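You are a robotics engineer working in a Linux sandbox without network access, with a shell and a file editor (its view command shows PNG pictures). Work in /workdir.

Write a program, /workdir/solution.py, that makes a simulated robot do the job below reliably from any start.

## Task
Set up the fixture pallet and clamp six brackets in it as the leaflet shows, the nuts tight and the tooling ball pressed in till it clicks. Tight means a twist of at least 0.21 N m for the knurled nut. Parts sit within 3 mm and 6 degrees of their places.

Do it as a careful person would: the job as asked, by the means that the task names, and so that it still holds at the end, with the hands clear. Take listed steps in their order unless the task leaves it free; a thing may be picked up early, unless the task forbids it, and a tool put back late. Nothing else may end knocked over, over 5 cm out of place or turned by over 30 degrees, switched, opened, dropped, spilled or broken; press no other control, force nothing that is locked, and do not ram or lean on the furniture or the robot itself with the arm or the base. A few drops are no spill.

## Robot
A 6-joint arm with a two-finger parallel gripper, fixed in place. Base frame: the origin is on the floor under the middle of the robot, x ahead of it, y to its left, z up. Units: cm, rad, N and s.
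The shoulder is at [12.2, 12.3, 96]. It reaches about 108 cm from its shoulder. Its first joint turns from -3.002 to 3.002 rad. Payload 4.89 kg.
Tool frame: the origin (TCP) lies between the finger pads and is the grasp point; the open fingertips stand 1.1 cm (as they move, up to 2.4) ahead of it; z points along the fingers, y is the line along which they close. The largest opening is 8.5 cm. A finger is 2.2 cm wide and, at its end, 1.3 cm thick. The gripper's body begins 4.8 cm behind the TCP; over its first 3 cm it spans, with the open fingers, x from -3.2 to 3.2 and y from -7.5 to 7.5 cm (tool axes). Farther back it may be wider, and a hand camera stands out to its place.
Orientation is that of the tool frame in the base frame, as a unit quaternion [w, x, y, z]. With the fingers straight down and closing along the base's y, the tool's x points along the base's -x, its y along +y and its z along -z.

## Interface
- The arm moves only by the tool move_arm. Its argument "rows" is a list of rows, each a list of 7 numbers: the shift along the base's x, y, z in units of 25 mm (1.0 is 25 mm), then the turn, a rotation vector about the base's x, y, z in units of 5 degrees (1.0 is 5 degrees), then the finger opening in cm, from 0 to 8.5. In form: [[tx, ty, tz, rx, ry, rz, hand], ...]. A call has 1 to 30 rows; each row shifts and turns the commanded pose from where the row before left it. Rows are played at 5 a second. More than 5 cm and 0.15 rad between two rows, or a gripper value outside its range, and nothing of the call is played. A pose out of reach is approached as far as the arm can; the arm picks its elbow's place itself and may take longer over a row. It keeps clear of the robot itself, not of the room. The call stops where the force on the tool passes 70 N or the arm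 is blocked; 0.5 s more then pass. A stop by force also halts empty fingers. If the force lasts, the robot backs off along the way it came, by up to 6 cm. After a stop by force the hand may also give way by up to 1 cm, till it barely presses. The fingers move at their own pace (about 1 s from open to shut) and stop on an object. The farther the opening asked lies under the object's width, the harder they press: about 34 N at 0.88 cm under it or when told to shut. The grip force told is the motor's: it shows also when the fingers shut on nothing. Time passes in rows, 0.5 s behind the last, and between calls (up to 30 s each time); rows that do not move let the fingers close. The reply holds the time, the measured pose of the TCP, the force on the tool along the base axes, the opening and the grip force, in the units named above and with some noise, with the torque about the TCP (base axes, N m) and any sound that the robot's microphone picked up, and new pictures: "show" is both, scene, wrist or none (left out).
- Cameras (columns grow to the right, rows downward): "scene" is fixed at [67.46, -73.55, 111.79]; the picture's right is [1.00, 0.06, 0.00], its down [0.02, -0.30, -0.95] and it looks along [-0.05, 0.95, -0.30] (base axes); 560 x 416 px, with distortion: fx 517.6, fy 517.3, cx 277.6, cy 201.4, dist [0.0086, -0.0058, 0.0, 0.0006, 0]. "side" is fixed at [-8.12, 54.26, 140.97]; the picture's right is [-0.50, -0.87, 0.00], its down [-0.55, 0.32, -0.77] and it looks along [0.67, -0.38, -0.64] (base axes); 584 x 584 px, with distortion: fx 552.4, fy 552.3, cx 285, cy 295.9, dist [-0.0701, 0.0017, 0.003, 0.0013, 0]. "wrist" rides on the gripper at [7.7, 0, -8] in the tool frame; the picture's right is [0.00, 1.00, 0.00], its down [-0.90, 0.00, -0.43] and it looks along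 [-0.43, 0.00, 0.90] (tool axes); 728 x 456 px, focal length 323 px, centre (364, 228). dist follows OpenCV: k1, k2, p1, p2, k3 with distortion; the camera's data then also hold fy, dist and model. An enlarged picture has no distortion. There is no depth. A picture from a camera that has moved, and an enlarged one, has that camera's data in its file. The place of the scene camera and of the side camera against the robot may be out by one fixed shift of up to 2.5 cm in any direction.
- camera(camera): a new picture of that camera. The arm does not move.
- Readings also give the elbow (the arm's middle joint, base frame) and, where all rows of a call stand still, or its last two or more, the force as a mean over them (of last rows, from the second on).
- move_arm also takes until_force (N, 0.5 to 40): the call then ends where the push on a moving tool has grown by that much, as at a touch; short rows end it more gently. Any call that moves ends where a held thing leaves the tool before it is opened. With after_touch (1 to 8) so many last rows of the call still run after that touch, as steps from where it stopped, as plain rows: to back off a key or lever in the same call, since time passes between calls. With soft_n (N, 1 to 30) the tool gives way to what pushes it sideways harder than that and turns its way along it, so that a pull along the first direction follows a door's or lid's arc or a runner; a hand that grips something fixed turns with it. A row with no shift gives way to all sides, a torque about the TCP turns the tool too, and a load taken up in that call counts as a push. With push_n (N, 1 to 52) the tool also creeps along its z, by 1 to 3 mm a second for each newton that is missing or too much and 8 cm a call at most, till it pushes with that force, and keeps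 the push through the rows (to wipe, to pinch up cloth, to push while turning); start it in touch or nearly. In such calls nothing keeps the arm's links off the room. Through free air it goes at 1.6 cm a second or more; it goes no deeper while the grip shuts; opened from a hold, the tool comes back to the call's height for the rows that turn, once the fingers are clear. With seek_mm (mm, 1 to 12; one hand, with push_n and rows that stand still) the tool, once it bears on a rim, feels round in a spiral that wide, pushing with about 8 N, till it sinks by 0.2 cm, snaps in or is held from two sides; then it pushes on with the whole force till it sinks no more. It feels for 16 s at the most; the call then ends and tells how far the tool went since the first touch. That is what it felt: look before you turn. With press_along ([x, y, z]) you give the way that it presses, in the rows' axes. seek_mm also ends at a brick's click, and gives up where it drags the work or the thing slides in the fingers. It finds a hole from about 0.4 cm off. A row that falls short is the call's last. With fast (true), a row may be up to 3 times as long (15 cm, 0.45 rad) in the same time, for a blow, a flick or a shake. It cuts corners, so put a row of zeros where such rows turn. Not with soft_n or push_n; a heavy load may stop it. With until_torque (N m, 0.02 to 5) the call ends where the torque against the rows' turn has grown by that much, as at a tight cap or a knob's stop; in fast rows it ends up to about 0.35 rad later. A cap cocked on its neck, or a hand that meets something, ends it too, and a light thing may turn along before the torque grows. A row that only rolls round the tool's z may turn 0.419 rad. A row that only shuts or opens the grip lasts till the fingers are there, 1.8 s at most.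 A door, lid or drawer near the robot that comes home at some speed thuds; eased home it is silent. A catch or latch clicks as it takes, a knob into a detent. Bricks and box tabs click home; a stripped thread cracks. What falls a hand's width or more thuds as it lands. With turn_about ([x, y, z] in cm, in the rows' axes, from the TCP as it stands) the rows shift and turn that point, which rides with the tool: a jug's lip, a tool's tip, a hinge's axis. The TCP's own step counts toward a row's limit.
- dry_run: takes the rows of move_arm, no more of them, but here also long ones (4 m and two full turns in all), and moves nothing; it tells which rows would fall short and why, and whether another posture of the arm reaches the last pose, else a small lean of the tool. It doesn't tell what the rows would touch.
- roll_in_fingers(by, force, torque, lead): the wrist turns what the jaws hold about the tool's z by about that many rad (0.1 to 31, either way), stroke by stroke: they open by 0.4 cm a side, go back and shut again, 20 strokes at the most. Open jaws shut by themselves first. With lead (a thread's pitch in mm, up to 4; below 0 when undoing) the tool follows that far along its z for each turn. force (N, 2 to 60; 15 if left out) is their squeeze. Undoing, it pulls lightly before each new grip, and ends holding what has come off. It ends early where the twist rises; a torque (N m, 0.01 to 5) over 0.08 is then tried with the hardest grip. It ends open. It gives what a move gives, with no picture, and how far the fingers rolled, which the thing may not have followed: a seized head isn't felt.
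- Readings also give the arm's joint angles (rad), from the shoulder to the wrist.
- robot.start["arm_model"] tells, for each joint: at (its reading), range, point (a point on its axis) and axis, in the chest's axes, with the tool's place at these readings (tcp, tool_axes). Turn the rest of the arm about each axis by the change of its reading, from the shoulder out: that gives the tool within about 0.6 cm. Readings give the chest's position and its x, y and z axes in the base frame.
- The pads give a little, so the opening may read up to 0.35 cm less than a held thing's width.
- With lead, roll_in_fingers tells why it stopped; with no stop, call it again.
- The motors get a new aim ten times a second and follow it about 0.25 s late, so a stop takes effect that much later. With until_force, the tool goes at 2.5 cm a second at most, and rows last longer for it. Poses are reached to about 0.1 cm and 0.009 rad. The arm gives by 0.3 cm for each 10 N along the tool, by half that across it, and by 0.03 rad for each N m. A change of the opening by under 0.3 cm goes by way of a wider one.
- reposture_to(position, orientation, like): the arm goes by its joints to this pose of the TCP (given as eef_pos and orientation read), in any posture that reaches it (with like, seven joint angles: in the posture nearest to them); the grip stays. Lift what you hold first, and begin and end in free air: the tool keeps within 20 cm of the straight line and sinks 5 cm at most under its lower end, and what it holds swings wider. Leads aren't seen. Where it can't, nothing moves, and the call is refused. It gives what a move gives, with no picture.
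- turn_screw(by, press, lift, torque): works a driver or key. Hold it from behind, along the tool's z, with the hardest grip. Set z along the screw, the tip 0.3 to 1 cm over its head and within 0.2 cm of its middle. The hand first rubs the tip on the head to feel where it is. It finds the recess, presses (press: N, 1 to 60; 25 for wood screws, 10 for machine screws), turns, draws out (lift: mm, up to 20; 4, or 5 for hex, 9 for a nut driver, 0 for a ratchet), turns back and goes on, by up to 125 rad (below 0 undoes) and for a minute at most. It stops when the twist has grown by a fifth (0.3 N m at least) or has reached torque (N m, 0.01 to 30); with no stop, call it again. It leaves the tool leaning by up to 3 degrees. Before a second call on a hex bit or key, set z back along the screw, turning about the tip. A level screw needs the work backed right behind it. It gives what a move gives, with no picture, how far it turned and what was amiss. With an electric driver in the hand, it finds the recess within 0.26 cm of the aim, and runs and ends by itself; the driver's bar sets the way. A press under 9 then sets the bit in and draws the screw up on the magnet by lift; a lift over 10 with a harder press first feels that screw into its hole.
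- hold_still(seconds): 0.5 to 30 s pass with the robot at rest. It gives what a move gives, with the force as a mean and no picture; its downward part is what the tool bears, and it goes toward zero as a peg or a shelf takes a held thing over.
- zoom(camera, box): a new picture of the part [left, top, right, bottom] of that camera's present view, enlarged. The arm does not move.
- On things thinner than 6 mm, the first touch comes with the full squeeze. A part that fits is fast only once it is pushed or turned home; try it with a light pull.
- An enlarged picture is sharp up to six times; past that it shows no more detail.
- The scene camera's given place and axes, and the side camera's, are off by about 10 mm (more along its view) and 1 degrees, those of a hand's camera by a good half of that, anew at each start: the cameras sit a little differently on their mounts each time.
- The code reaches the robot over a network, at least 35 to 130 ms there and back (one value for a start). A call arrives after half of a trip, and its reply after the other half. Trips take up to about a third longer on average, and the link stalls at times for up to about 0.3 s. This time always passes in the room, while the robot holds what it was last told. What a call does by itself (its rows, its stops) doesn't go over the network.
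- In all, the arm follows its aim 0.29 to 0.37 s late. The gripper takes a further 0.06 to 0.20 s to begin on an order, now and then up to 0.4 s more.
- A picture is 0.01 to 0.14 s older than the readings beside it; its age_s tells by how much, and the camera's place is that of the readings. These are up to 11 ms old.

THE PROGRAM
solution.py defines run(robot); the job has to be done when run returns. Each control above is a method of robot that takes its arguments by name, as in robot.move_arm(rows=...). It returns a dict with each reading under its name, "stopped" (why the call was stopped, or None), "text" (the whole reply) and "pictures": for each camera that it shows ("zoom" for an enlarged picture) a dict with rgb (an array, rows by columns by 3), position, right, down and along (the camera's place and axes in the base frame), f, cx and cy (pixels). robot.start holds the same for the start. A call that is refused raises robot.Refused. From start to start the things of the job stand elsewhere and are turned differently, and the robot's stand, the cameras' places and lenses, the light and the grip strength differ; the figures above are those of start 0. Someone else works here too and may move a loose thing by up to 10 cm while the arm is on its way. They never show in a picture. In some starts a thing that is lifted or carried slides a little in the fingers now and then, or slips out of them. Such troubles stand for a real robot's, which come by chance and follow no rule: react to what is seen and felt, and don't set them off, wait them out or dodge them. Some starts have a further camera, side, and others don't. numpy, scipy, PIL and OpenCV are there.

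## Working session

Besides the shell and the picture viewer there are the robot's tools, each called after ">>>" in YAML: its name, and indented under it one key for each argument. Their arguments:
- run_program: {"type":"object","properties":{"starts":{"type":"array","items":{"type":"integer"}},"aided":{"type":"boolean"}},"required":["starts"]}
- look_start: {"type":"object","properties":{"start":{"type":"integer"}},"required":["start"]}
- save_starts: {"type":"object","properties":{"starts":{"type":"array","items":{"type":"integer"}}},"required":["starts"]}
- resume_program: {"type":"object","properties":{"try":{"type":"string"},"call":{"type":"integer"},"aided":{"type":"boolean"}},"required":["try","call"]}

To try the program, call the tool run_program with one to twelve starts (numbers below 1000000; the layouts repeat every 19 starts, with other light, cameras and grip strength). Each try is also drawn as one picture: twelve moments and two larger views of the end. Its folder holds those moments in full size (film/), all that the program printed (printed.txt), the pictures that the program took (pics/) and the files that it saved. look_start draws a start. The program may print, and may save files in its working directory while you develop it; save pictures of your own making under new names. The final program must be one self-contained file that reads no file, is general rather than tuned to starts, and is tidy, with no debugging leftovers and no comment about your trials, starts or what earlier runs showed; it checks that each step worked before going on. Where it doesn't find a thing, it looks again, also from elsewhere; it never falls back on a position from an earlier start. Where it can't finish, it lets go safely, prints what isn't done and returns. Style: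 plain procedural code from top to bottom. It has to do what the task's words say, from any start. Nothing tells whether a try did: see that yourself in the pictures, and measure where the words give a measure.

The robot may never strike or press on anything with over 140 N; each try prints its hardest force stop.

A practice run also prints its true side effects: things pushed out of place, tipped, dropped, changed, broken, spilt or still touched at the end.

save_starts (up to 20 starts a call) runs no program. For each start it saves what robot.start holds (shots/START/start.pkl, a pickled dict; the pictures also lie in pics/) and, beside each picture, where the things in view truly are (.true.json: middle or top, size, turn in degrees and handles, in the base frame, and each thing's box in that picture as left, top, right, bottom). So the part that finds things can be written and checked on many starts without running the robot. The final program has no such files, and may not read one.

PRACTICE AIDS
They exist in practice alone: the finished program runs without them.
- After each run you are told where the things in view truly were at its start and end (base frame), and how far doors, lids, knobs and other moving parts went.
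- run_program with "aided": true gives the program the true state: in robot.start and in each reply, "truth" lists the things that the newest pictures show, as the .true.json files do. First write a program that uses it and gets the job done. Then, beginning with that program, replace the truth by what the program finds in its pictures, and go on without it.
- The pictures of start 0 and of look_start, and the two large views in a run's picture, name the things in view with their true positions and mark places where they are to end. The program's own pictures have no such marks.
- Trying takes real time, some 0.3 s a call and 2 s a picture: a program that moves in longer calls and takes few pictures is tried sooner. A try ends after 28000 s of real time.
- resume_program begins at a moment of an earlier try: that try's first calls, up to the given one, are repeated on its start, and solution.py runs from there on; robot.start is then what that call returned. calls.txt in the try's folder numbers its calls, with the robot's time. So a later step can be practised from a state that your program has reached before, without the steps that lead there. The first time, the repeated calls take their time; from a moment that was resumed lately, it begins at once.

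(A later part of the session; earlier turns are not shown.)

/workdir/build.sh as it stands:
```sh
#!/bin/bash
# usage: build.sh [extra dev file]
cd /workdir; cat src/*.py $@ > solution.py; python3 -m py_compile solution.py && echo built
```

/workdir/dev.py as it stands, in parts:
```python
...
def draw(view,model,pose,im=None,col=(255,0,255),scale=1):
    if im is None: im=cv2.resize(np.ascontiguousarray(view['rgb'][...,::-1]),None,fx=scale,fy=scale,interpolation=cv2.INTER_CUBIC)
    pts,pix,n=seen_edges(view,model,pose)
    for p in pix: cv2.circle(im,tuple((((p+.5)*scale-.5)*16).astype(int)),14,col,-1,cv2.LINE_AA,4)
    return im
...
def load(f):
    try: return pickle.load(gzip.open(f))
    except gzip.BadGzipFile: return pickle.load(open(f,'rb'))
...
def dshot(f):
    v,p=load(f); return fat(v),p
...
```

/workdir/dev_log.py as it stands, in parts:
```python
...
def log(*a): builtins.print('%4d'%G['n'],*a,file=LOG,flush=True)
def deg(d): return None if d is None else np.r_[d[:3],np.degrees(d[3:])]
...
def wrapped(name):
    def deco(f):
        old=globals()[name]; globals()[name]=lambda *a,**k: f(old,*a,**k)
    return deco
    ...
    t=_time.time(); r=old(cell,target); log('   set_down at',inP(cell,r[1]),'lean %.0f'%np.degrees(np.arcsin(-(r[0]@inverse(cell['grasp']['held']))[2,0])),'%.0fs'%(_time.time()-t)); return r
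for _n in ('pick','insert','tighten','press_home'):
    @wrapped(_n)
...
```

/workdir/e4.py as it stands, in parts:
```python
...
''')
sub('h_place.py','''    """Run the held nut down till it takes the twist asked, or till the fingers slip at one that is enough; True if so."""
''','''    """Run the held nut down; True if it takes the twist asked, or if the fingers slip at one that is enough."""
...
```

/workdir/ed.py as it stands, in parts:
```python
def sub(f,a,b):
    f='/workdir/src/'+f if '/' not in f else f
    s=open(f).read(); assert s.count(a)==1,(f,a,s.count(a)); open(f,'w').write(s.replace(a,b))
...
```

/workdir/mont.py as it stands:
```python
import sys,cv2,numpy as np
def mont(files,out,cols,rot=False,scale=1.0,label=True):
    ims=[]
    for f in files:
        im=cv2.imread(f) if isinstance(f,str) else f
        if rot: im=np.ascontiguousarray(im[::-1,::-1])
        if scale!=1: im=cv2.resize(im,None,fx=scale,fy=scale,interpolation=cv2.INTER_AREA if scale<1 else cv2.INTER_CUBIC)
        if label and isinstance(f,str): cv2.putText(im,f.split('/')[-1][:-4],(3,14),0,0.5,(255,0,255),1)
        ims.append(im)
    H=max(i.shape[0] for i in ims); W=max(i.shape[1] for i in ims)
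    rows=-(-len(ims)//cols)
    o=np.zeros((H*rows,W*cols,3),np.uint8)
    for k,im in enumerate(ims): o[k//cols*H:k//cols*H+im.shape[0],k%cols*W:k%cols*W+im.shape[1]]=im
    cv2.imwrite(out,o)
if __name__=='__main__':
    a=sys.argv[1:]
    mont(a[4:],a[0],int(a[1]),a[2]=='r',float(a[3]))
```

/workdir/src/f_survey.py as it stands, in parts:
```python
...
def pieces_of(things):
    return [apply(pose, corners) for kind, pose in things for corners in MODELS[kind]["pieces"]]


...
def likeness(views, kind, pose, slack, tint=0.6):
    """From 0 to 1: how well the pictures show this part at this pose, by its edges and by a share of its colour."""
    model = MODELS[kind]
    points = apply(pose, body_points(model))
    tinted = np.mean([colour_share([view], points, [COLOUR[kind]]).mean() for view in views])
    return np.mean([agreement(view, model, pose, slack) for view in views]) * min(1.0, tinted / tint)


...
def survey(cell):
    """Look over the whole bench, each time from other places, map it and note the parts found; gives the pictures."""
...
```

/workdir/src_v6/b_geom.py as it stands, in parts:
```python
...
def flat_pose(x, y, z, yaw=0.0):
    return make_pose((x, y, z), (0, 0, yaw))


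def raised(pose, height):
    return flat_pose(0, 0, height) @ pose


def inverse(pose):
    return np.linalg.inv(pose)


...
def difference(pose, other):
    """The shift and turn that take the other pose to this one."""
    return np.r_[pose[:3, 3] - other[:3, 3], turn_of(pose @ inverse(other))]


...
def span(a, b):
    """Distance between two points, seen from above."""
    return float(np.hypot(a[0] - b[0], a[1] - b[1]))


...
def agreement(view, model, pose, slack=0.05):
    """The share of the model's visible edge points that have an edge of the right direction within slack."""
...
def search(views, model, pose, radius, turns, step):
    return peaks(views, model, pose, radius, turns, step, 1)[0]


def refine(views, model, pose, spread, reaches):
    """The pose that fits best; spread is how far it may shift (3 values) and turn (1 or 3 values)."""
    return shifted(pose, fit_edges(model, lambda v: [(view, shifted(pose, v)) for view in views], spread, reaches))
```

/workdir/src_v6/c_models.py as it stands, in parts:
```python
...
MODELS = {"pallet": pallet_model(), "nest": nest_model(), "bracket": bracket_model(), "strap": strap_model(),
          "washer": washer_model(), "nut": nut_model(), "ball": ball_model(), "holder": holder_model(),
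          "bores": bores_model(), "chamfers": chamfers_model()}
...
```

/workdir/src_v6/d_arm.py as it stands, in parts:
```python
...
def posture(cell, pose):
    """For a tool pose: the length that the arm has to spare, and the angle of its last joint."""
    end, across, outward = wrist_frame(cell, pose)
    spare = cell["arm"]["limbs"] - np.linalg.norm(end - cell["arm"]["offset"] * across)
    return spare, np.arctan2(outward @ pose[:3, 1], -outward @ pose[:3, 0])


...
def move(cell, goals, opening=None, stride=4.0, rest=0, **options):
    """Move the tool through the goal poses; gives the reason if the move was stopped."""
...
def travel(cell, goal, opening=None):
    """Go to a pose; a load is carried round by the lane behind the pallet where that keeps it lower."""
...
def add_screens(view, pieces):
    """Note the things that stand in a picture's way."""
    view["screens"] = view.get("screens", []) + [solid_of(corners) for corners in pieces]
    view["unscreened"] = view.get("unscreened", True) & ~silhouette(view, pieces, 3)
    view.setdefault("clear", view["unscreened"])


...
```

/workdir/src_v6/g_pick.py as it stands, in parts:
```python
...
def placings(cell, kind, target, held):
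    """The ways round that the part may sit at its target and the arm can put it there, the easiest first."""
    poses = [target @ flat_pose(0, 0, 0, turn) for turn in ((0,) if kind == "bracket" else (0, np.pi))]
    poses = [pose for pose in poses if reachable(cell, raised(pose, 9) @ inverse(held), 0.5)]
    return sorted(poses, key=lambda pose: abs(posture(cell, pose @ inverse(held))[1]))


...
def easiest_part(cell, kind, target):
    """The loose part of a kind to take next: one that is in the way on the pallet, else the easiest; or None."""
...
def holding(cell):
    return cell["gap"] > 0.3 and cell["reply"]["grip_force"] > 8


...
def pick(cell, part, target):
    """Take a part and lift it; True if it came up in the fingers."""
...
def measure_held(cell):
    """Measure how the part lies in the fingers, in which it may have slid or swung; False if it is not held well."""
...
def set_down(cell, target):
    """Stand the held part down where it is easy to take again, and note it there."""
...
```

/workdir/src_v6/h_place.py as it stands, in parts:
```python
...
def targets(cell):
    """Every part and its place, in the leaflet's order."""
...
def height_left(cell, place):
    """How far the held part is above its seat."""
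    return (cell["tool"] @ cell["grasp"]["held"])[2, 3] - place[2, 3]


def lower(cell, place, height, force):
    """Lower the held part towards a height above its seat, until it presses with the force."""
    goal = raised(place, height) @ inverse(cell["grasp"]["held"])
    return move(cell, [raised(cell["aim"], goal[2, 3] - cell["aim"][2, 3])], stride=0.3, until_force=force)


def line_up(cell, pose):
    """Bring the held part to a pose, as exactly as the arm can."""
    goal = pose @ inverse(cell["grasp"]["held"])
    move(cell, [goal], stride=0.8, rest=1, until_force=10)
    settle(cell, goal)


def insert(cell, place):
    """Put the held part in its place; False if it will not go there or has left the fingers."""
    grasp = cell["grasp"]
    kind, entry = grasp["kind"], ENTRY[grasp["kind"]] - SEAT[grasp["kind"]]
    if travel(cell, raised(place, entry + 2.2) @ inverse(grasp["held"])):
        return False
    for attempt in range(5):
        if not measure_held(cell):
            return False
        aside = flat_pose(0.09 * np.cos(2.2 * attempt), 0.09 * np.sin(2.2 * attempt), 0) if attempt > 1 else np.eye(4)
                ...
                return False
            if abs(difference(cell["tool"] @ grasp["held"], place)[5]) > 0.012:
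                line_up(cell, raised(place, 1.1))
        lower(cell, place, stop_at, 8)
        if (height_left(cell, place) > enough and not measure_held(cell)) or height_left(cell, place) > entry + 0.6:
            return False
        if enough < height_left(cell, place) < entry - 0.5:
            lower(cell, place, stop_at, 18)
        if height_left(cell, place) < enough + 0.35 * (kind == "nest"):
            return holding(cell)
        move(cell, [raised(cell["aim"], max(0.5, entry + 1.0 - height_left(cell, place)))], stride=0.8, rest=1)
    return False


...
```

```bash
cd /workdir; grep -n "STUD_TOP =\|STUD_TOP," src/c_models.py | head -2; grep -n -A16 "^def placings" src/g_pick.py; cat > dev_nut.py <<'E'

def pull(cell,place,tag):
    h0=height_left(cell,place); cell['aim']=cell['tool']
    r=move(cell,[raised(cell['aim'],0.5)],stride=0.1,until_force=4)
    log('   PULL',tag,'held' if r else 'FREE','h %.2f -> %.2f'%(h0,height_left(cell,place)),cell['reply']['wrist_force'],cell['gap']); return bool(r)
def spin(cell,place,a,**k):
    c=flat_pose(*(cell['tool']@cell['grasp']['held'])[:3,3]); n=int(abs(a)/.13)+1
    r=move(cell,[raised(c@flat_pose(0,0,0,-t)@inverse(c)@cell['aim'],-t*.125/6.283) for t in np.linspace(0,a,n+1)[1:]],**k)
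    cell['aim']=cell['tool']
    log('   SPIN',a,k,r,deg(difference(cell['tool']@cell['grasp']['held'],place)),cell['reply']['wrist_force'],cell['reply']['wrist_torque'],'roll %.2f'%posture(cell,cell['tool'])[1])
def assemble(cell):
    survey(cell); target=targets(cell)[16][1]
    for _ in range(4):
        part=easiest_part(cell,'nut',target)
        if not pick(cell,part,target): continue
        if cell['grasp']['fit']: break
        set_down(cell,target)
    grasp=cell['grasp']; place=placings(cell,'nut',target,grasp['held'])[0]; log('range',cell['arm']['roll'])
    travel(cell,raised(place,3)@inverse(grasp['held']))
    for off,push,a in ((0,0,0),(0,0,.5),(0,0,1.3),(0,0,2.6),(0,5,1.3),(.1,0,2.6),(.1,5,2.6),(.18,0,2.6),(.18,5,2.6),(.25,0,2.6),(.25,5,2.6)):
        line_up(cell,raised(place,2.5))
        if not measure_held(cell): return
        log('TRIAL',off,push,a)
        line_up(cell,raised(place@flat_pose(off*.7,off*.7,0),1.2)); lower(cell,place,-.3,8)
        if a: spin(cell,place,a,**({'push_n':push} if push else {}))
        if pull(cell,place,'after'):
            move(cell,[raised(cell['aim'],-.1)],stride=.1)
            spin(cell,place,-a-.4)
            for k in range(3):
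                if not pull(cell,place,'undone'): break
                spin(cell,place,-.7)
            else: return
        move(cell,[raised(cell['aim'],1)],until_force=8)
    set_down(cell,target)
E
./build.sh dev_nut.py dev_log.py
```

```text
6:STUD_TOP = 6.3
44:def placings(cell, kind, target, held):
45-    """The ways round that the part may sit at its target and the arm can put it there, the easiest first."""
46-    poses = [target @ flat_pose(0, 0, 0, turn) for turn in ((0,) if kind == "bracket" else (0, np.pi))]
47-    poses = [pose for pose in poses if reachable(cell, raised(pose, 9) @ inverse(held), 0.5)]
48-    return sorted(poses, key=lambda pose: abs(posture(cell, pose @ inverse(held))[1]))
49-
50-
51-def resting_side(kind, held):
52-    """The side, underside first, on to which a held part can be let drop without the hand touching the bench.
53-
54-    Gives that side and the direction in the part that points down as it is let go, or None.
55-    """
56-    body = hand_points(OPEN)[hand_points(OPEN)[:, 2] < -3]
57-    for side, tilt in SIDES[kind]:
58-        down = held[:3, :3] @ side
59-        lean = np.arctan2(down[0], down[2])
60-        down = apply(make_pose(turn=(0, -np.sign(lean) * np.clip(abs(lean) - 0.5, 0, tilt), 0)), down)
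built
```

>>> run_program:
  starts: [6,101]

```text
start 6: the program ran to its end; ended at 355 s after 202 calls; force stops 0; side effects: none; picture: runs/028_start6/film.png
truly, at the start (base frame, cm): twin nest middle [51.4, 53.2, 75.7], turned -115.0 degrees; pallet bracket middle [23.6, 50.7, 75.8], turned 23.0 degrees; pallet bracket middle [35.1, 64.6, 76.2], turned 124.0 degrees; strap clamp middle [64.8, 16.1, 74.6], turned -171.0 degrees; thick washer middle [72.5, 24.4, 76.0], turned -45.0 degrees; twin nest middle [66.2, 47.4, 75.7], turned 52.0 degrees; pallet bracket middle [27.6, 57.4, 76.2], turned -88.0 degrees; pallet bracket middle [52.9, 66.1, 75.8], turned 91.0 degrees; strap clamp middle [80.0, 26.7, 74.6], turned -88.0 degrees; thick washer middle [76.0, 20.9, 76.0], turned -45.0 degrees; twin nest middle [76.8, 39.2, 75.7], turned 135.0 degrees; pallet bracket middle [35.4, 52.3, 76.2], turned -42.0 degrees; pallet bracket middle [41.4, 59.3, 76.2], turned -133.0 degrees; strap clamp middle [74.2, 9.7, 74.6], turned -136.0 degrees; thick washer middle [79.5, 17.3, 76.0], turned -45.0 degrees; knurled nut middle [87.3, 23.1, 74.9], turned 31.0 degrees
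truly, at the end (base frame, cm): twin nest middle [51.4, 53.2, 75.7], turned -115.0 degrees; pallet bracket middle [23.6, 50.7, 75.8], turned 23.0 degrees; pallet bracket middle [35.1, 64.6, 76.2], turned 124.0 degrees; strap clamp middle [64.8, 16.1, 74.6], turned -171.0 degrees; thick washer middle [72.5, 24.4, 76.0], turned -45.0 degrees; twin nest middle [66.2, 47.4, 75.7], turned 52.0 degrees; pallet bracket middle [27.6, 57.4, 76.2], turned -88.0 degrees; pallet bracket middle [52.9, 66.1, 75.8], turned 91.0 degrees; strap clamp middle [80.0, 26.7, 74.6], turned -88.0 degrees; thick washer middle [76.0, 20.9, 76.0], turned -45.0 degrees; twin nest middle [76.8, 39.2, 75.7], turned 135.0 degrees; pallet bracket middle [35.4, 52.3, 76.2], turned -42.0 degrees; pallet bracket middle [41.4, 59.3, 76.2], turned -133.0 degrees; strap clamp middle [74.2, 9.7, 74.6], turned -136.0 degrees; thick washer middle [79.5, 17.3, 76.0], turned -45.0 degrees; knurled nut middle [47.2, 73.2, 74.9], turned 54.0 degrees
Not done: 3 x nest not fitted, 3 x nut not fitted, 3 x strap not fitted, 6 x bracket not fitted, 3 x washer not fitted, 1 x ball not fitted.

start 101: the program ran to its end; ended at 389 s after 225 calls; force stops 0; side effects: none; picture: runs/028_start101/film.png
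truly, at the start (base frame, cm): twin nest middle [51.5, 53.2, 75.7], turned -115.0 degrees; pallet bracket middle [23.6, 50.7, 75.8], turned 23.0 degrees; pallet bracket middle [35.1, 64.6, 76.2], turned 124.0 degrees; strap clamp middle [64.8, 16.1, 74.6], turned -171.0 degrees; thick washer middle [72.5, 24.4, 76.0], turned -45.0 degrees; twin nest middle [66.2, 47.4, 75.7], turned 52.0 degrees; pallet bracket middle [27.6, 57.3, 76.2], turned -88.0 degrees; pallet bracket middle [52.9, 66.1, 75.8], turned 91.0 degrees; strap clamp middle [80.0, 26.7, 74.6], turned -88.0 degrees; thick washer middle [76.0, 20.9, 76.0], turned -45.0 degrees; twin nest middle [76.8, 39.2, 75.7], turned 135.0 degrees; pallet bracket middle [35.4, 52.3, 76.2], turned -42.0 degrees; pallet bracket middle [41.4, 59.3, 76.2], turned -133.0 degrees; strap clamp middle [74.3, 9.7, 74.6], turned -136.0 degrees; thick washer middle [79.5, 17.3, 76.0], turned -45.0 degrees; knurled nut middle [87.3, 23.0, 74.9], turned 31.0 degrees
truly, at the end (base frame, cm): twin nest middle [51.5, 53.2, 75.7], turned -115.0 degrees; pallet bracket middle [23.6, 50.7, 75.8], turned 23.0 degrees; pallet bracket middle [35.1, 64.6, 76.2], turned 124.0 degrees; strap clamp middle [64.8, 16.1, 74.6], turned -171.0 degrees; thick washer middle [72.5, 24.4, 76.0], turned -45.0 degrees; twin nest middle [66.2, 47.4, 75.7], turned 52.0 degrees; pallet bracket middle [27.6, 57.3, 76.2], turned -88.0 degrees; pallet bracket middle [52.9, 66.1, 75.8], turned 91.0 degrees; strap clamp middle [80.0, 26.7, 74.6], turned -88.0 degrees; thick washer middle [76.0, 20.9, 76.0], turned -45.0 degrees; twin nest middle [76.8, 39.2, 75.7], turned 135.0 degrees; pallet bracket middle [35.4, 52.3, 76.2], turned -42.0 degrees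; pallet bracket middle [41.4, 59.3, 76.2], turned -133.0 degrees; strap clamp middle [74.3, 9.7, 74.6], turned -136.0 degrees; thick washer middle [79.5, 17.3, 76.0], turned -45.0 degrees; knurled nut middle [46.2, 71.7, 74.9], turned 92.0 degrees
Not done: 3 x nest not fitted, 3 x nut not fitted, 3 x strap not fitted, 6 x bracket not fitted, 3 x washer not fitted, 1 x ball not fitted.
```

```bash
cd /workdir; for s in 6 101; do sed -n '/range/,$p' runs/028_start$s/log.txt | grep -v "held 0\." | sed 's/  */ /g; s/stopped in row.*changed by as much[^[]*/STOP /' | cut -c1-150; done
```

```text
 50 range 3.05433
 57 TRIAL 0 0 0
 62 lower 8 True from [-0.03 0.01] to [-0.01 0.04 0.56 -0.22 0.4 -0.22] [-3.2, -1.2, 0.8]
 63 PULL after held h 0.56 -> 0.60 [-0.5, -0.2, -0.6] 2.89
 65 SPIN -0.4 {} None [ 0.04 0.04 0.55 -0.08 0.24 22.94] [-3.7, -1.2, 2.7] [-0.05, 0.11, 0.01] roll -0.77
 66 PULL undone FREE h 0.55 -> 1.01 [1.2, -0.7, -0.3] 2.89
 70 TRIAL 0 0 0.5
 74 lower 8 True from [-0.01 0.04] to [0.03 0.02 0.58 0.36 0.06 0.03] [-0.3, 0.0, 0.0]
 75 SPIN 0.5 {} None [ 0.04 0.01 0.57 0.38 -0.07 -29.02] [2.9, 1.1, -0.2] [0.04, 0.03, 0.0] roll 0.14
 76 PULL after held h 0.57 -> 0.57 [0.0, -0.1, -1.4] 2.89
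 78 SPIN -0.9 {} None [-0.03 0.03 0.58 0.33 0.33 22.68] [0.7, -0.2, -0.2] [0.0, -0.01, 0.02] roll -0.77
 79 PULL undone FREE h 0.58 -> 0.97 [-0.2, -0.1, -1.1] 2.89
 83 TRIAL 0 0 1.3
 85 lower 8 True from [ 0.06 -0.04] to [ 0.03 0.04 0.57 -0.09 -0.28 0.29] [0.0, 0.6, 0.2]
 86 SPIN 1.3 {} None [ 0.03 -0.02 0.54 -0.21 -0.14 -74.22] [0.5, 1.5, -0.4] [-0.03, 0.01, 0.03] roll 0.94
 87 PULL after held h 0.54 -> 0.54 [0.8, 0.4, 0.0] 2.89
 89 SPIN -1.7000000000000002 {} None [ 0.01 0.11 0.57 -0.04 -0.29 22.84] [-0.7, -1.1, 4.5] [-0.05, 0.09, 0.0] roll -0.77
 90 PULL undone FREE h 0.57 -> 0.90 [0.1, -0.3, -0.3] 2.89
 96 TRIAL 0 0 2.6
 98 lower 8 True from [-0. 0.04] to [ 0.06 0.05 0.56 0.16 -0.28 -0.11] [-0.2, 0.6, -1.0]
 99 SPIN 2.6 {} None [ -0.04 -0.05 0.49 -0.36 0.15 -149.18] [-3.1, -1.2, -0.6] [-0.03, 0.14, 0.02] roll 2.25
 100 PULL after held h 0.49 -> 0.49 [-0.6, -1.1, -1.1] 2.89
 102 SPIN -3.0 {} None [ 0. 0.03 0.55 0.14 -0.26 22.84] [-0.5, 0.3, 5.5] [-0.05, 0.03, -0.01] roll -0.77
 103 PULL undone FREE h 0.55 -> 0.84 [0.5, 0.5, 0.3] 2.89
 107 TRIAL 0 5 1.3
 110 lower 8 True from [ 0. -0.05] to [ 0.07 -0.01 0.52 -0.04 -0.32 0.12] [-0.5, -0.5, -0.1]
 111 SPIN 1.3 {'push_n': 5} None [ 0.03 -0.07 0.48 -0.14 -0.05 -74.46] [-1.2, 1.1, 4.9] [-0.01, 0.03, 0.05] roll 0.94
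 112 PULL after held h 0.48 -> 0.48 [0.8, 0.2, 0.4] 2.89
 114 SPIN -1.7000000000000002 {} None [-0.01 0.02 0.52 0.06 -0.22 23.07] [-0.1, 2.4, 3.3] [0.01, 0.0, 0.01] roll -0.77
 115 PULL undone FREE h 0.52 -> 0.80 [-0.7, -0.3, -0.3] 2.89
 120 TRIAL 0.1 0 2.6
 122 lower 8 True from [0.02 0.04] to [ 0.09 0.09 0.52 -0.1 -0.06 -0.04] [-0.6, 0.0, 0.5]
 123 SPIN 2.6 {} None [ -0.03 -0.08 0.47 -0.31 -0.03 -149.19] [-0.6, -4.1, 0.4] [0.06, -0.05, 0.05] roll 2.25
 124 PULL after held h 0.47 -> 0.47 [1.8, -3.6, -0.5] 2.89
 126 SPIN -3.0 {} None [-0. 0.11 0.54 -0.08 -0. 23.01] [0.3, -0.7, 2.8] [0.01, -0.06, -0.02] roll -0.77
 127 PULL undone FREE h 0.54 -> 0.83 [-0.3, -0.1, 0.2] 2.89
 134 TRIAL 0.1 5 2.6
 136 lower 8 True from [-0.03 0.1 ] to [ 0.06 0.04 0.56 -0.13 -0.34 -0.54] [0.2, -0.6, 1.0]
 137 SPIN 2.6 {'push_n': 5} None [ -0.03 -0.05 0.51 -0.43 -0.23 -149.22] [-2.9, -3.3, 6.1] [-0.03, 0.25, 0.05] roll 2.25
 138 PULL after held h 0.51 -> 0.51 [1.6, -2.9, 0.0] 2.89
 140 SPIN -3.0 {} None [ 0.06 0.12 0.55 -0.07 -0.4 22.32] [0.2, -1.8, 5.0] [0.03, -0.04, -0.01] roll -0.75
 141 PULL undone FREE h 0.55 -> 0.80 [1.1, 0.4, -0.3] 2.89
 148 TRIAL 0.18 0 2.6
 150 lower 8 True from [-0.01 0.18] to [ 0.05 0.07 0.57 -0.18 -0.11 0.05] [-0.7, -3.1, 0.4]
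 151 SPIN 2.6 {} None [ -0. -0.09 0.51 -0.29 -0.26 -148.84] [4.4, -8.0, -1.5] [-0.19, 0.18, 0.06] roll 2.24
 152 PULL after held h 0.51 -> 0.51 [-0.2, -0.1, -0.2] 2.89
 154 SPIN -3.0 {} None [-0.02 0.08 0.56 0.43 -0.46 22.86] [0.8, 0.5, 3.6] [-0.01, -0.01, -0.02] roll -0.77
 155 PULL undone held h 0.56 -> 0.56 [1.2, -0.4, 0.9] 2.89
 156 SPIN -0.7 {} None [-0.06 0.04 0.59 0.37 -0.31 62.69] [0.5, 3.9, 0.5] [0.04, -0.03, 0.0] roll -1.47
 157 PULL undone FREE h 0.59 -> 1.11 [0.1, -0.8, -0.2] 2.89
 161 TRIAL 0.18 5 2.6
 164 lower 8 True from [-0.02 0.19] to [ 0.04 0.08 0.56 -0.22 0.09 -0.13] [0.9, -3.7, 0.2]
 165 SPIN 2.6 {'push_n': 5} None [ 0. -0.07 0.49 -0.28 -0.23 -148.72] [-2.2, -6.8, 4.2] [-0.23, 0.16, 0.02] roll 2.24
 166 PULL after held h 0.49 -> 0.50 [-0.2, -3.3, 1.2] 2.89
 168 SPIN -3.0 {} None [ 0.02 0.11 0.56 -0.42 -0.15 22.92] [1.7, -3.5, 3.1] [-0.04, -0.08, -0.01] roll -0.77
 169 PULL undone FREE h 0.56 -> 1.00 [-0.6, -0.2, 0.1] 2.89
 173 TRIAL 0.25 0 2.6
 176 lower 8 True from [0.05 0.24] to [ 0.13 0.11 0.55 0.23 0.02 -0.33] [1.5, -1.6, -0.1]
 177 SPIN 2.6 {} None [ -0.07 -0.14 0.47 -0.6 -0.39 -148.54] [-1.3, -14.0, 1.2] [-0.12, 0.18, -0.01] roll 2.24
 178 PULL after held h 0.47 -> 0.46 [0.0, -0.5, 0.9] 2.89
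 180 SPIN -3.0 {} None [-0.01 -0.08 0.36 0.25 -0.52 23.09] [0.8, 0.9, 0.9] [-0.01, -0.05, -0.02] roll -0.78
 181 PULL undone FREE h 0.36 -> 0.89 [0.2, 1.0, -0.3] 2.89
 185 TRIAL 0.25 5 2.6
 187 lower 8 True from [-0.01 0.23] to [ 0.01 0.03 0.55 -0.2 0.27 0.09] [1.2, -3.5, 1.3]
 188 SPIN 2.6 {'push_n': 5} None [ -0.03 -0.02 0.49 -0.11 -0.12 -148.84] [-0.9, -7.3, 3.1] [0.06, 0.03, 0.03] roll 2.25
 189 PULL after held h 0.49 -> 0.49 [0.4, -3.3, 0.1] 2.89
 191 SPIN -3.0 {} None [-0.02 0.08 0.58 -0.1 -0.09 22.89] [0.6, -4.1, 5.1] [-0.13, -0.01, 0.0] roll -0.77
 192 PULL undone FREE h 0.58 -> 0.76 [1.5, -3.8, -1.1] 2.89
 193 set_down at [-29.6 24.4 -2.2 y83] lean 1 1s
 202 END real 482 {'nest': 3, 'nut': 3, 'strap': 3, 'bracket': 6, 'holder': 1, 'washer': 3, 'ball': 1}
 73 range 3.05433
 79 TRIAL 0 0 0
 82 lower 8 True from [ 0.01 -0. ] to [0.05 0.04 0.58 0.05 0.05 0.14] [0.6, 0.5, 0.1]
 83 PULL after held h 0.58 -> 0.58 [1.2, 0.2, 0.2] 2.91
 85 SPIN -0.4 {} None [ 0.1 0.11 0.53 0.12 -0.01 22.32] [-3.0, 1.3, 0.4] [0.01, 0.01, -0.23] roll -0.76
 86 PULL undone held h 0.53 -> 0.53 [0.2, -0.2, -0.4] 2.94
 87 SPIN -0.7 {} None [ 0.04 0.09 0.51 -0.05 0.32 62.89] [-4.3, -1.3, 0.7] [-0.03, 0.08, -0.33] roll -1.47
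 88 PULL undone held h 0.51 -> 0.53 [0.1, -0.2, 0.5] 2.9
 89 SPIN -0.7 {} None [ 0.04 0.09 0.51 -0.03 -0.12 103.06] [-3.1, -1.3, 2.5] [-0.07, 0.08, -0.02] roll -2.17
 90 PULL undone FREE h 0.51 -> 0.96 [0.4, 0.7, -0.3] 2.9
 94 TRIAL 0 0 0.5
 96 lower 8 True from [0.05 0.05] to [0.03 0.07 0.54 0.04 0.16 0.22] [-0.4, 0.1, 0.9]
 97 SPIN 0.5 {} None [ 0.06 0.06 0.53 0.18 0.06 -28.95] [0.6, 2.7, -3.8] [0.03, 0.0, 0.04] roll 0.14
 98 PULL after held h 0.53 -> 0.53 [0.0, -0.2, -1.7] 2.9
 100 SPIN -0.9 {} None [-0. 0.05 0.54 0.11 0.08 23.07] [-0.1, 0.9, 3.3] [0.01, 0.02, -0.01] roll -0.77
 101 PULL undone FREE h 0.54 -> 0.91 [-0.2, -0.5, -0.8] 2.9
 106 TRIAL 0 0 1.3
 111 lower 8 True from [-0. -0.04] to [ 0.04 0.03 0.61 -0.07 -0.06 0.08] [0.8, -0.2, -0.5]
 112 SPIN 1.3 {} None [ 0.02 -0.03 0.8 -0.25 -0.09 -74.17] [0.6, -0.3, 0.5] [-0.01, -0.02, -0.02] roll 0.93
 113 PULL after FREE h 0.80 -> 1.28 [-1.4, 0.1, -1.0] 2.9
 116 TRIAL 0 0 2.6
 119 lower 8 True from [ 0.03 -0.02] to [0.03 0.03 0.57 0.06 0.06 0.15] [-0.2, 0.2, -0.7]
 120 SPIN 2.6 {} None [ 0.01 0.06 0.52 0.33 0.04 -148.93] [5.3, 2.0, -4.2] [0.04, 0.0, 0.07] roll 2.24
 121 PULL after held h 0.52 -> 0.52 [0.1, -0.5, -0.3] 2.9
 123 SPIN -3.0 {} None [ 0.01 0.04 0.58 0.02 -0.1 23.37] [1.3, 0.5, 2.0] [0.0, 0.04, -0.02] roll -0.78
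 124 PULL undone FREE h 0.58 -> 1.03 [-0.8, -0.7, -0.1] 2.9
 129 TRIAL 0 5 1.3
 132 lower 8 True from [0.02 0.05] to [ 0.07 0.03 0.6 -0.1 0.06 -0.09] [0.0, 0.3, 0.2]
 133 SPIN 1.3 {'push_n': 5} None [ 0.04 0.01 0.58 -0.03 -0.04 -74.41] [-3.4, -1.5, 6.2] [-0.02, 0.02, 0.03] roll 0.94
 134 PULL after held h 0.58 -> 0.58 [-0.1, 0.0, -0.5] 2.9
 136 SPIN -1.7000000000000002 {} None [ 0.1 0.09 0.59 -0.03 -0.09 22.96] [-0.6, -1.0, 3.0] [-0.03, 0.02, -0.03] roll -0.77
 137 PULL undone FREE h 0.59 -> 0.99 [-0.4, -1.2, 0.2] 2.9
 142 TRIAL 0.1 0 2.6
 145 lower 8 True from [0.04 0.08] to [ 0.03 0.03 0.58 -0.33 0.19 -0.12] [-0.1, -0.4, 0.7]
 146 SPIN 2.6 {} None [ 0.02 0.05 0.53 -0.04 -0.07 -148.6 ] [1.1, -0.3, -2.2] [0.03, 0.01, 0.01] roll 2.24
 147 PULL after held h 0.53 -> 0.53 [-0.5, -0.6, 0.4] 2.9
 149 SPIN -3.0 {} None [ 0.02 0.09 0.59 0.06 -0.24 23.19] [1.3, -2.9, 4.0] [-0.06, -0.04, -0.03] roll -0.77
 150 PULL undone FREE h 0.59 -> 0.93 [0.2, 0.6, -0.1] 2.9
 154 TRIAL 0.1 5 2.6
 157 lower 8 True from [-0.04 0.16] to [ 0.05 0.04 0.59 0.15 -0.06 -0.02] [0.2, 0.0, 0.3]
 158 SPIN 2.6 {'push_n': 5} None [ -0.02 -0. 0.52 0.03 -0.11 -148.74] [-2.2, -6.7, 4.8] [-0.14, 0.05, 0.05] roll 2.25
 159 PULL after held h 0.52 -> 0.52 [-2.3, -2.4, 0.7] 2.9
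 161 SPIN -3.0 {} None [ 0.08 0.1 0.59 0. -0.22 23.2 ] [0.7, -1.3, 3.4] [0.01, -0.02, -0.03] roll -0.77
 162 PULL undone FREE h 0.59 -> 0.94 [0.1, -0.1, 0.0] 2.9
 168 TRIAL 0.18 0 2.6
 171 lower 8 True from [-0.02 0.14] to [-0.03 0.28 0.64 0.11 -0.01 -0.02] [-0.5, 0.0, -0.4]
 172 SPIN 2.6 {} None [ -0.01 -0.01 0.56 -0.42 -0.49 -148.88] [0.1, -5.2, 1.5] [-0.15, 0.16, 0.0] roll 2.25
 173 PULL after held h 0.56 -> 0.56 [-0.3, -4.5, 0.8] 2.9
 175 SPIN -3.0 {} None [ 0.02 0.11 0.56 0.32 -0.28 22.73] [3.1, -2.5, 2.1] [-0.02, -0.07, -0.01] roll -0.76
 176 PULL undone held h 0.56 -> 0.78 [1.3, -2.1, 0.1] 2.9
 177 SPIN -0.7 {} None [-0.04 0.21 0.78 0.16 -0.3 62.91] [0.4, 0.3, 0.4] [0.01, 0.03, -0.01] roll -1.47
 178 PULL undone FREE h 0.78 -> 1.27 [1.0, -0.1, 0.0] 2.9
 181 TRIAL 0.18 5 2.6
 183 lower 8 True from [0. 0.19] to [ 0.08 0.11 0.57 -0.08 0.17 -0.02] [0.6, -0.5, -0.3]
 184 SPIN 2.6 {'push_n': 5} None [ -0.01 -0.04 0.52 0.06 -0.24 -148.78] [-2.2, -8.2, 4.7] [0.01, 0.02, 0.01] roll 2.27
 185 PULL after held h 0.52 -> 0.52 [-1.9, -3.6, 0.7] 2.9
 187 SPIN -3.0 {} None [ 0.07 0.15 0.56 0.34 0.05 23.01] [-0.7, 0.0, 2.6] [-0.01, 0.03, -0.07] roll -0.78
 188 PULL undone FREE h 0.56 -> 0.90 [0.6, -0.8, -0.6] 2.9
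 192 TRIAL 0.25 0 2.6
 196 lower 8 True from [-0.03 0.31] to [-0.04 0.31 0.66 0.05 -0.07 0.03] [0.3, -0.3, 1.3]
 197 SPIN 2.6 {} None [ 0.02 0. 0.56 -0.35 -0.26 -148.95] [1.3, -12.0, -1.6] [-0.03, 0.19, 0.04] roll 2.28
 198 PULL after held h 0.56 -> 0.56 [0.5, -0.7, -0.8] 2.9
 200 SPIN -3.0 {} None [ 0.02 0.05 0.6 0.08 -0.48 22.73] [1.3, 2.9, 3.6] [0.01, 0.07, -0.02] roll -0.77
 201 PULL undone FREE h 0.60 -> 0.91 [0.2, -0.4, -0.6] 2.9
 206 TRIAL 0.25 5 2.6
 208 lower 8 True from [0.05 0.26] to [ 0.13 0.11 0.54 -0.15 -0.27 0.13] [1.4, -4.2, -2.0]
 209 SPIN 2.6 {'push_n': 5} None [ -0.02 -0.08 0.5 -0.62 -0.33 -148.94] [-7.1, -13.3, 6.3] [-0.1, 0.21, 0.01] roll 2.28
 210 PULL after held h 0.50 -> 0.50 [0.8, -0.9, -0.5] 2.9
 212 SPIN -3.0 {} None [ 0.07 0.13 0.54 0.4 -0.71 22.75] [0.1, 6.5, 3.6] [0.09, -0.01, 0.03] roll -0.77
 213 PULL undone held h 0.54 -> 0.56 [1.5, 3.3, 0.7] 2.9
 214 SPIN -0.7 {} None [ 0.01 -0.03 0.49 0.16 -0.57 62.79] [0.4, 0.2, 0.2] [-0.03, 0.02, 0.0] roll -1.49
 215 PULL undone FREE h 0.49 -> 1.04 [0.3, 0.3, -0.4] 2.9
 216 set_down at [-29.6 22.8 -2.2 y-177] lean 5 1s
 225 END real 484 {'nest': 3, 'nut': 3, 'strap': 3, 'bracket': 6, 'holder': 1, 'washer': 3, 'ball': 1}
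```

```bash
cd /workdir; python3 - <<'E'
from ed import *
sub('h_place.py','''def insert(cell, place):
''','''def start_thread(cell):
    """Give the held nut a first turn while pressing it on to its stud; True if it then resists a light pull."""
    turn = np.clip(cell["arm"]["roll"] - 0.2 - posture(cell, cell["aim"])[1], 0, 1.3)
    move(cell, [cell["aim"] @ flat_pose(0, 0, 0, turn)], rest=2, push_n=5)
    return bool(move(cell, [raised(cell["aim"], 0.5)], stride=0.1, until_force=4))


def insert(cell, place):
''')
sub('h_place.py','''        if height_left(cell, place) < enough + 0.35 * (kind == "nest"):
            return holding(cell)
''','''        if height_left(cell, place) < enough + 0.35 * (kind == "nest") and (kind != "nut" or start_thread(cell)):
            return holding(cell)
''')
E
cat src/*.py | awk 'length>120'
python3 - <<'E'
s=open('/workdir/dev_log.py').read()
s=s.replace("for _n in ('pick',","""@wrapped('start_thread')
def _(old,cell):
    z=cell['tool'][2,3]; p=cell['tool'][:2,3].copy(); r=old(cell); log('   THREAD',r,'' if r else 'NOTE','dz %.2f'%(cell['tool'][2,3]-z),cell['tool'][:2,3]-p,cell['reply']['wrist_force'],'roll %.2f'%posture(cell,cell['tool'])[1]); return r
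for _n in ('pick',""")
open('/workdir/dev_log.py','w').write(s)
E
awk '$1>=365 && $1<=560' runs/027_start98/log.txt | sed 's/  */ /g' | cut -c1-125 | grep -v "seat [a-z]* \[.*[0-9] $\|held 0\.[6-9].*\] *$"
```

```text
 377 lower 8 True from [ 0.01 -0. ] to [ 0.02 0.03 -0.06 0.06 0.19 0. ] [0.7, 0.3, 0.7]
 384 seat bracket [-0.26 -0.03 0.5 0. 0. 0.17] 0.81 NOTE
 414 == bracket [11.8 -0.2 1.3 y0] to [12.0 0.0 0.8 y-0] sim 644 real 926
 417 look bracket NOT THERE [11.8 -0.2 1.3 y0] 0.39 
 427 HUNT bracket r 12 0.34 [12.0 -0.1 0.9 y-180 t2] 36s
 436 HUNT bracket r 2 0.57 [12.0 -0.1 0.8 y0] 15s
 436 pick -> False gap 8.48
 436 == bracket [12.0 -0.1 0.8 y0] to [12.0 0.0 0.8 y-0] sim 708 real 1035
 439 look bracket [11.9 -0.1 0.8 y0] 0.90 moved [ 0. 0.05 -0.04 0.08] [0.9, 0.39] 
 452 lower 8 True from [-0.03 -0.04] to [-0.06 -0.04 0.18 0.11 0.2 -0.18] [0.0, 0.5, -1.2]
 457 lower 8 True from [0.05 0.04] to [ 0.06 0.06 0.3 0.38 -0.42 -0.13] [-0.4, -0.6, 0.0]
 462 lower 8 True from [-0.07 -0.04] to [-0.13 -0.03 -0.06 -0.05 -0.17 0.33] [0.5, 0.5, 0.9]
 484 == strap [12.7 17.5 -2.2 y50] to [-9.6 0.0 3.8 y-0] sim 776 real 1122
 487 look strap [12.7 17.5 -2.2 y50] 0.79 moved [ 0.01 -0.01 -0. -0. ] 
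 500 lower 8 False from [0.01 0. ] to [ 0.11 -0.02 -0.08 -0.05 0.09 0.23] [0.4, 0.1, 2.3]
 503 == strap [28.1 -3.5 -2.2 y82] to [-0.0 0.0 3.8 y-0] sim 805 real 1163
 506 look strap [28.0 -3.5 -2.2 y82] 0.75 moved [-0.07 -0.01 -0. 0.27] 
 512 gap change 2.82 1.11 at [28.0 -3.5 3.3 y-98 t180]
 512 pick -> False gap 1.11
 522 HUNT strap r 12 0.86 [28.3 -3.4 -2.1 y93 t2] 25s
 532 HUNT strap r 2 0.92 [28.3 -3.4 -2.2 y93] 8s
 532 == strap [28.3 -3.4 -2.2 y93] to [-0.0 0.0 3.8 y-0] sim 871 real 1252
 535 look strap [28.4 -3.4 -2.2 y93] 0.75 moved [ 0.03 0.02 -0.01 0.02] 
 550 lower 8 False from [-0.04 0.01] to [-0.03 -0.08 -0.04 0.22 0.25 0.04] [-1.0, -1.1, 5.0]
 553 == strap [21.3 -4.0 -2.2 y86] to [9.6 0.0 3.8 y-0] sim 911 real 1296
 556 look strap [21.3 -4.0 -2.2 y86] 0.76 moved [ 0.02 -0.02 0. -0.11] 
 556 grasp cost 0.69 fit 1 w 2.8 open 3.5 lean 0 posture [27.54 -0.78]
```

```bash
cd /workdir; grep -H "seat .*NOTE" runs/02[0-7]*/log.txt | grep -v None | sed 's/  */ /g' | cut -c6-110; cat > t40.py <<'E'
from dev import *
from mont import mont
v,p=dshot('runs/027_start98/d0384_bracket_seat.pkl'); cell=load(sorted(glob.glob('runs/027_start98/h*_bracket.pkl'))[-1])['cell']
T=[t for k,t in targets(cell) if k=='bracket']; target=min(T,key=lambda t:span(t[:3,3],p[:3,3]))
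add_screens(v,pieces_of([(o,q) for o,q in cell['placed'] if span(q[:3,3],target[:3,3])<8])); m=MODELS['bracket']; ims=[]
for h in (0,.4,.8):
    pose=raised(target,h)
    if h: pose=search([v],m,pose,.2,np.radians(np.arange(-90,90,2)),.08)[1]
    pose=refine([v],m,pose,(.15,.15,.2,.02),(.3,.2,.1,.06)); print(h,deg(difference(pose,target)),likeness([v],'bracket',pose,.05),agreement(v,m,pose,.025)); ims.append(draw(v,m,pose))
q=refine([v],m,target,(.15,.15,.05,.02),(.3,.2,.1,.06)); print(deg(difference(q,target)),likeness([v],'bracket',q,.05),agreement(v,m,q,.025)); ims.append(draw(v,m,q))
mont([i[40:420,100:630] for i in (ims[0],ims[1],ims[3])],'m.png',3)
E
python3 t40.py
```

```text
020_start44/log.txt: 606 seat ball [-0. 0.01 0.43 0. 0. 0. ] 0.83 NOTE
020_start44/log.txt: 613 seat ball [-0.01 -0.02 0.34 0. 0. 0. ] 0.79 NOTE
020_start44/log.txt: 621 seat ball [-0.01 -0.01 0.35 0. 0. 0. ] 0.84 NOTE
027_start98/log.txt: 384 seat bracket [-0.26 -0.03 0.5 0. 0. 0.17] 0.81 NOTE
0 [-0.067 -0.039 -0.047  0.     0.     0.204] 0.7645609378814697 0.7632061243057251
0.4 [-0.086 -0.044 -0.007  0.     0.     0.219] 0.7694915533065796 0.7389830350875854
0.8 [-0.267 -0.034  0.503  0.     0.     0.17 ] 0.8144681453704834 0.582181990146637
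[-0.078 -0.042 -0.023  0.     0.     0.215] 0.7661017179489136 0.7408502697944641
```

View /workdir/m.png

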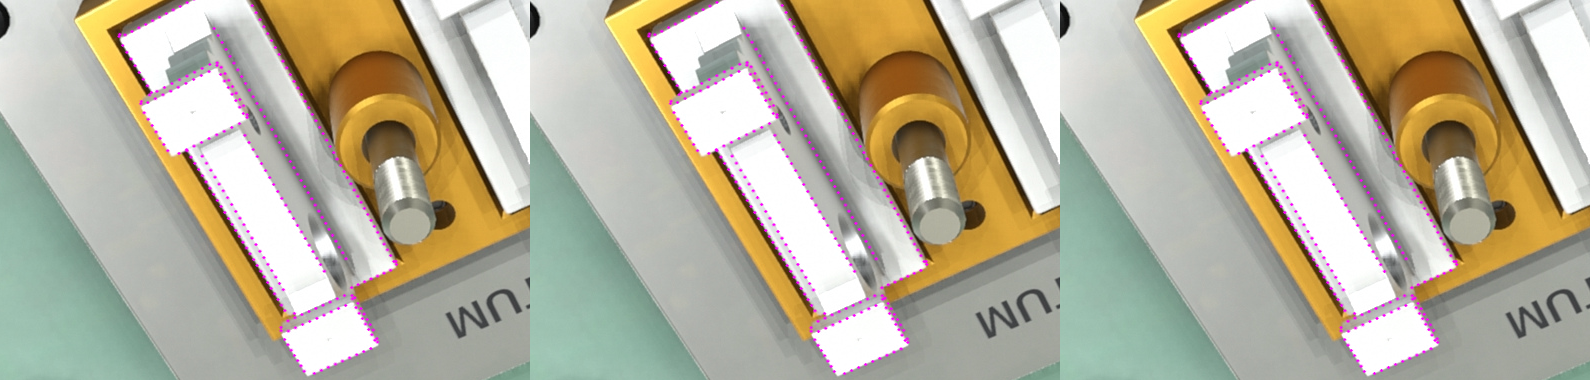

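```bash
cd /workdir; ./build.sh dev_log.py; cp -r src src_v7
```

```text
built
```

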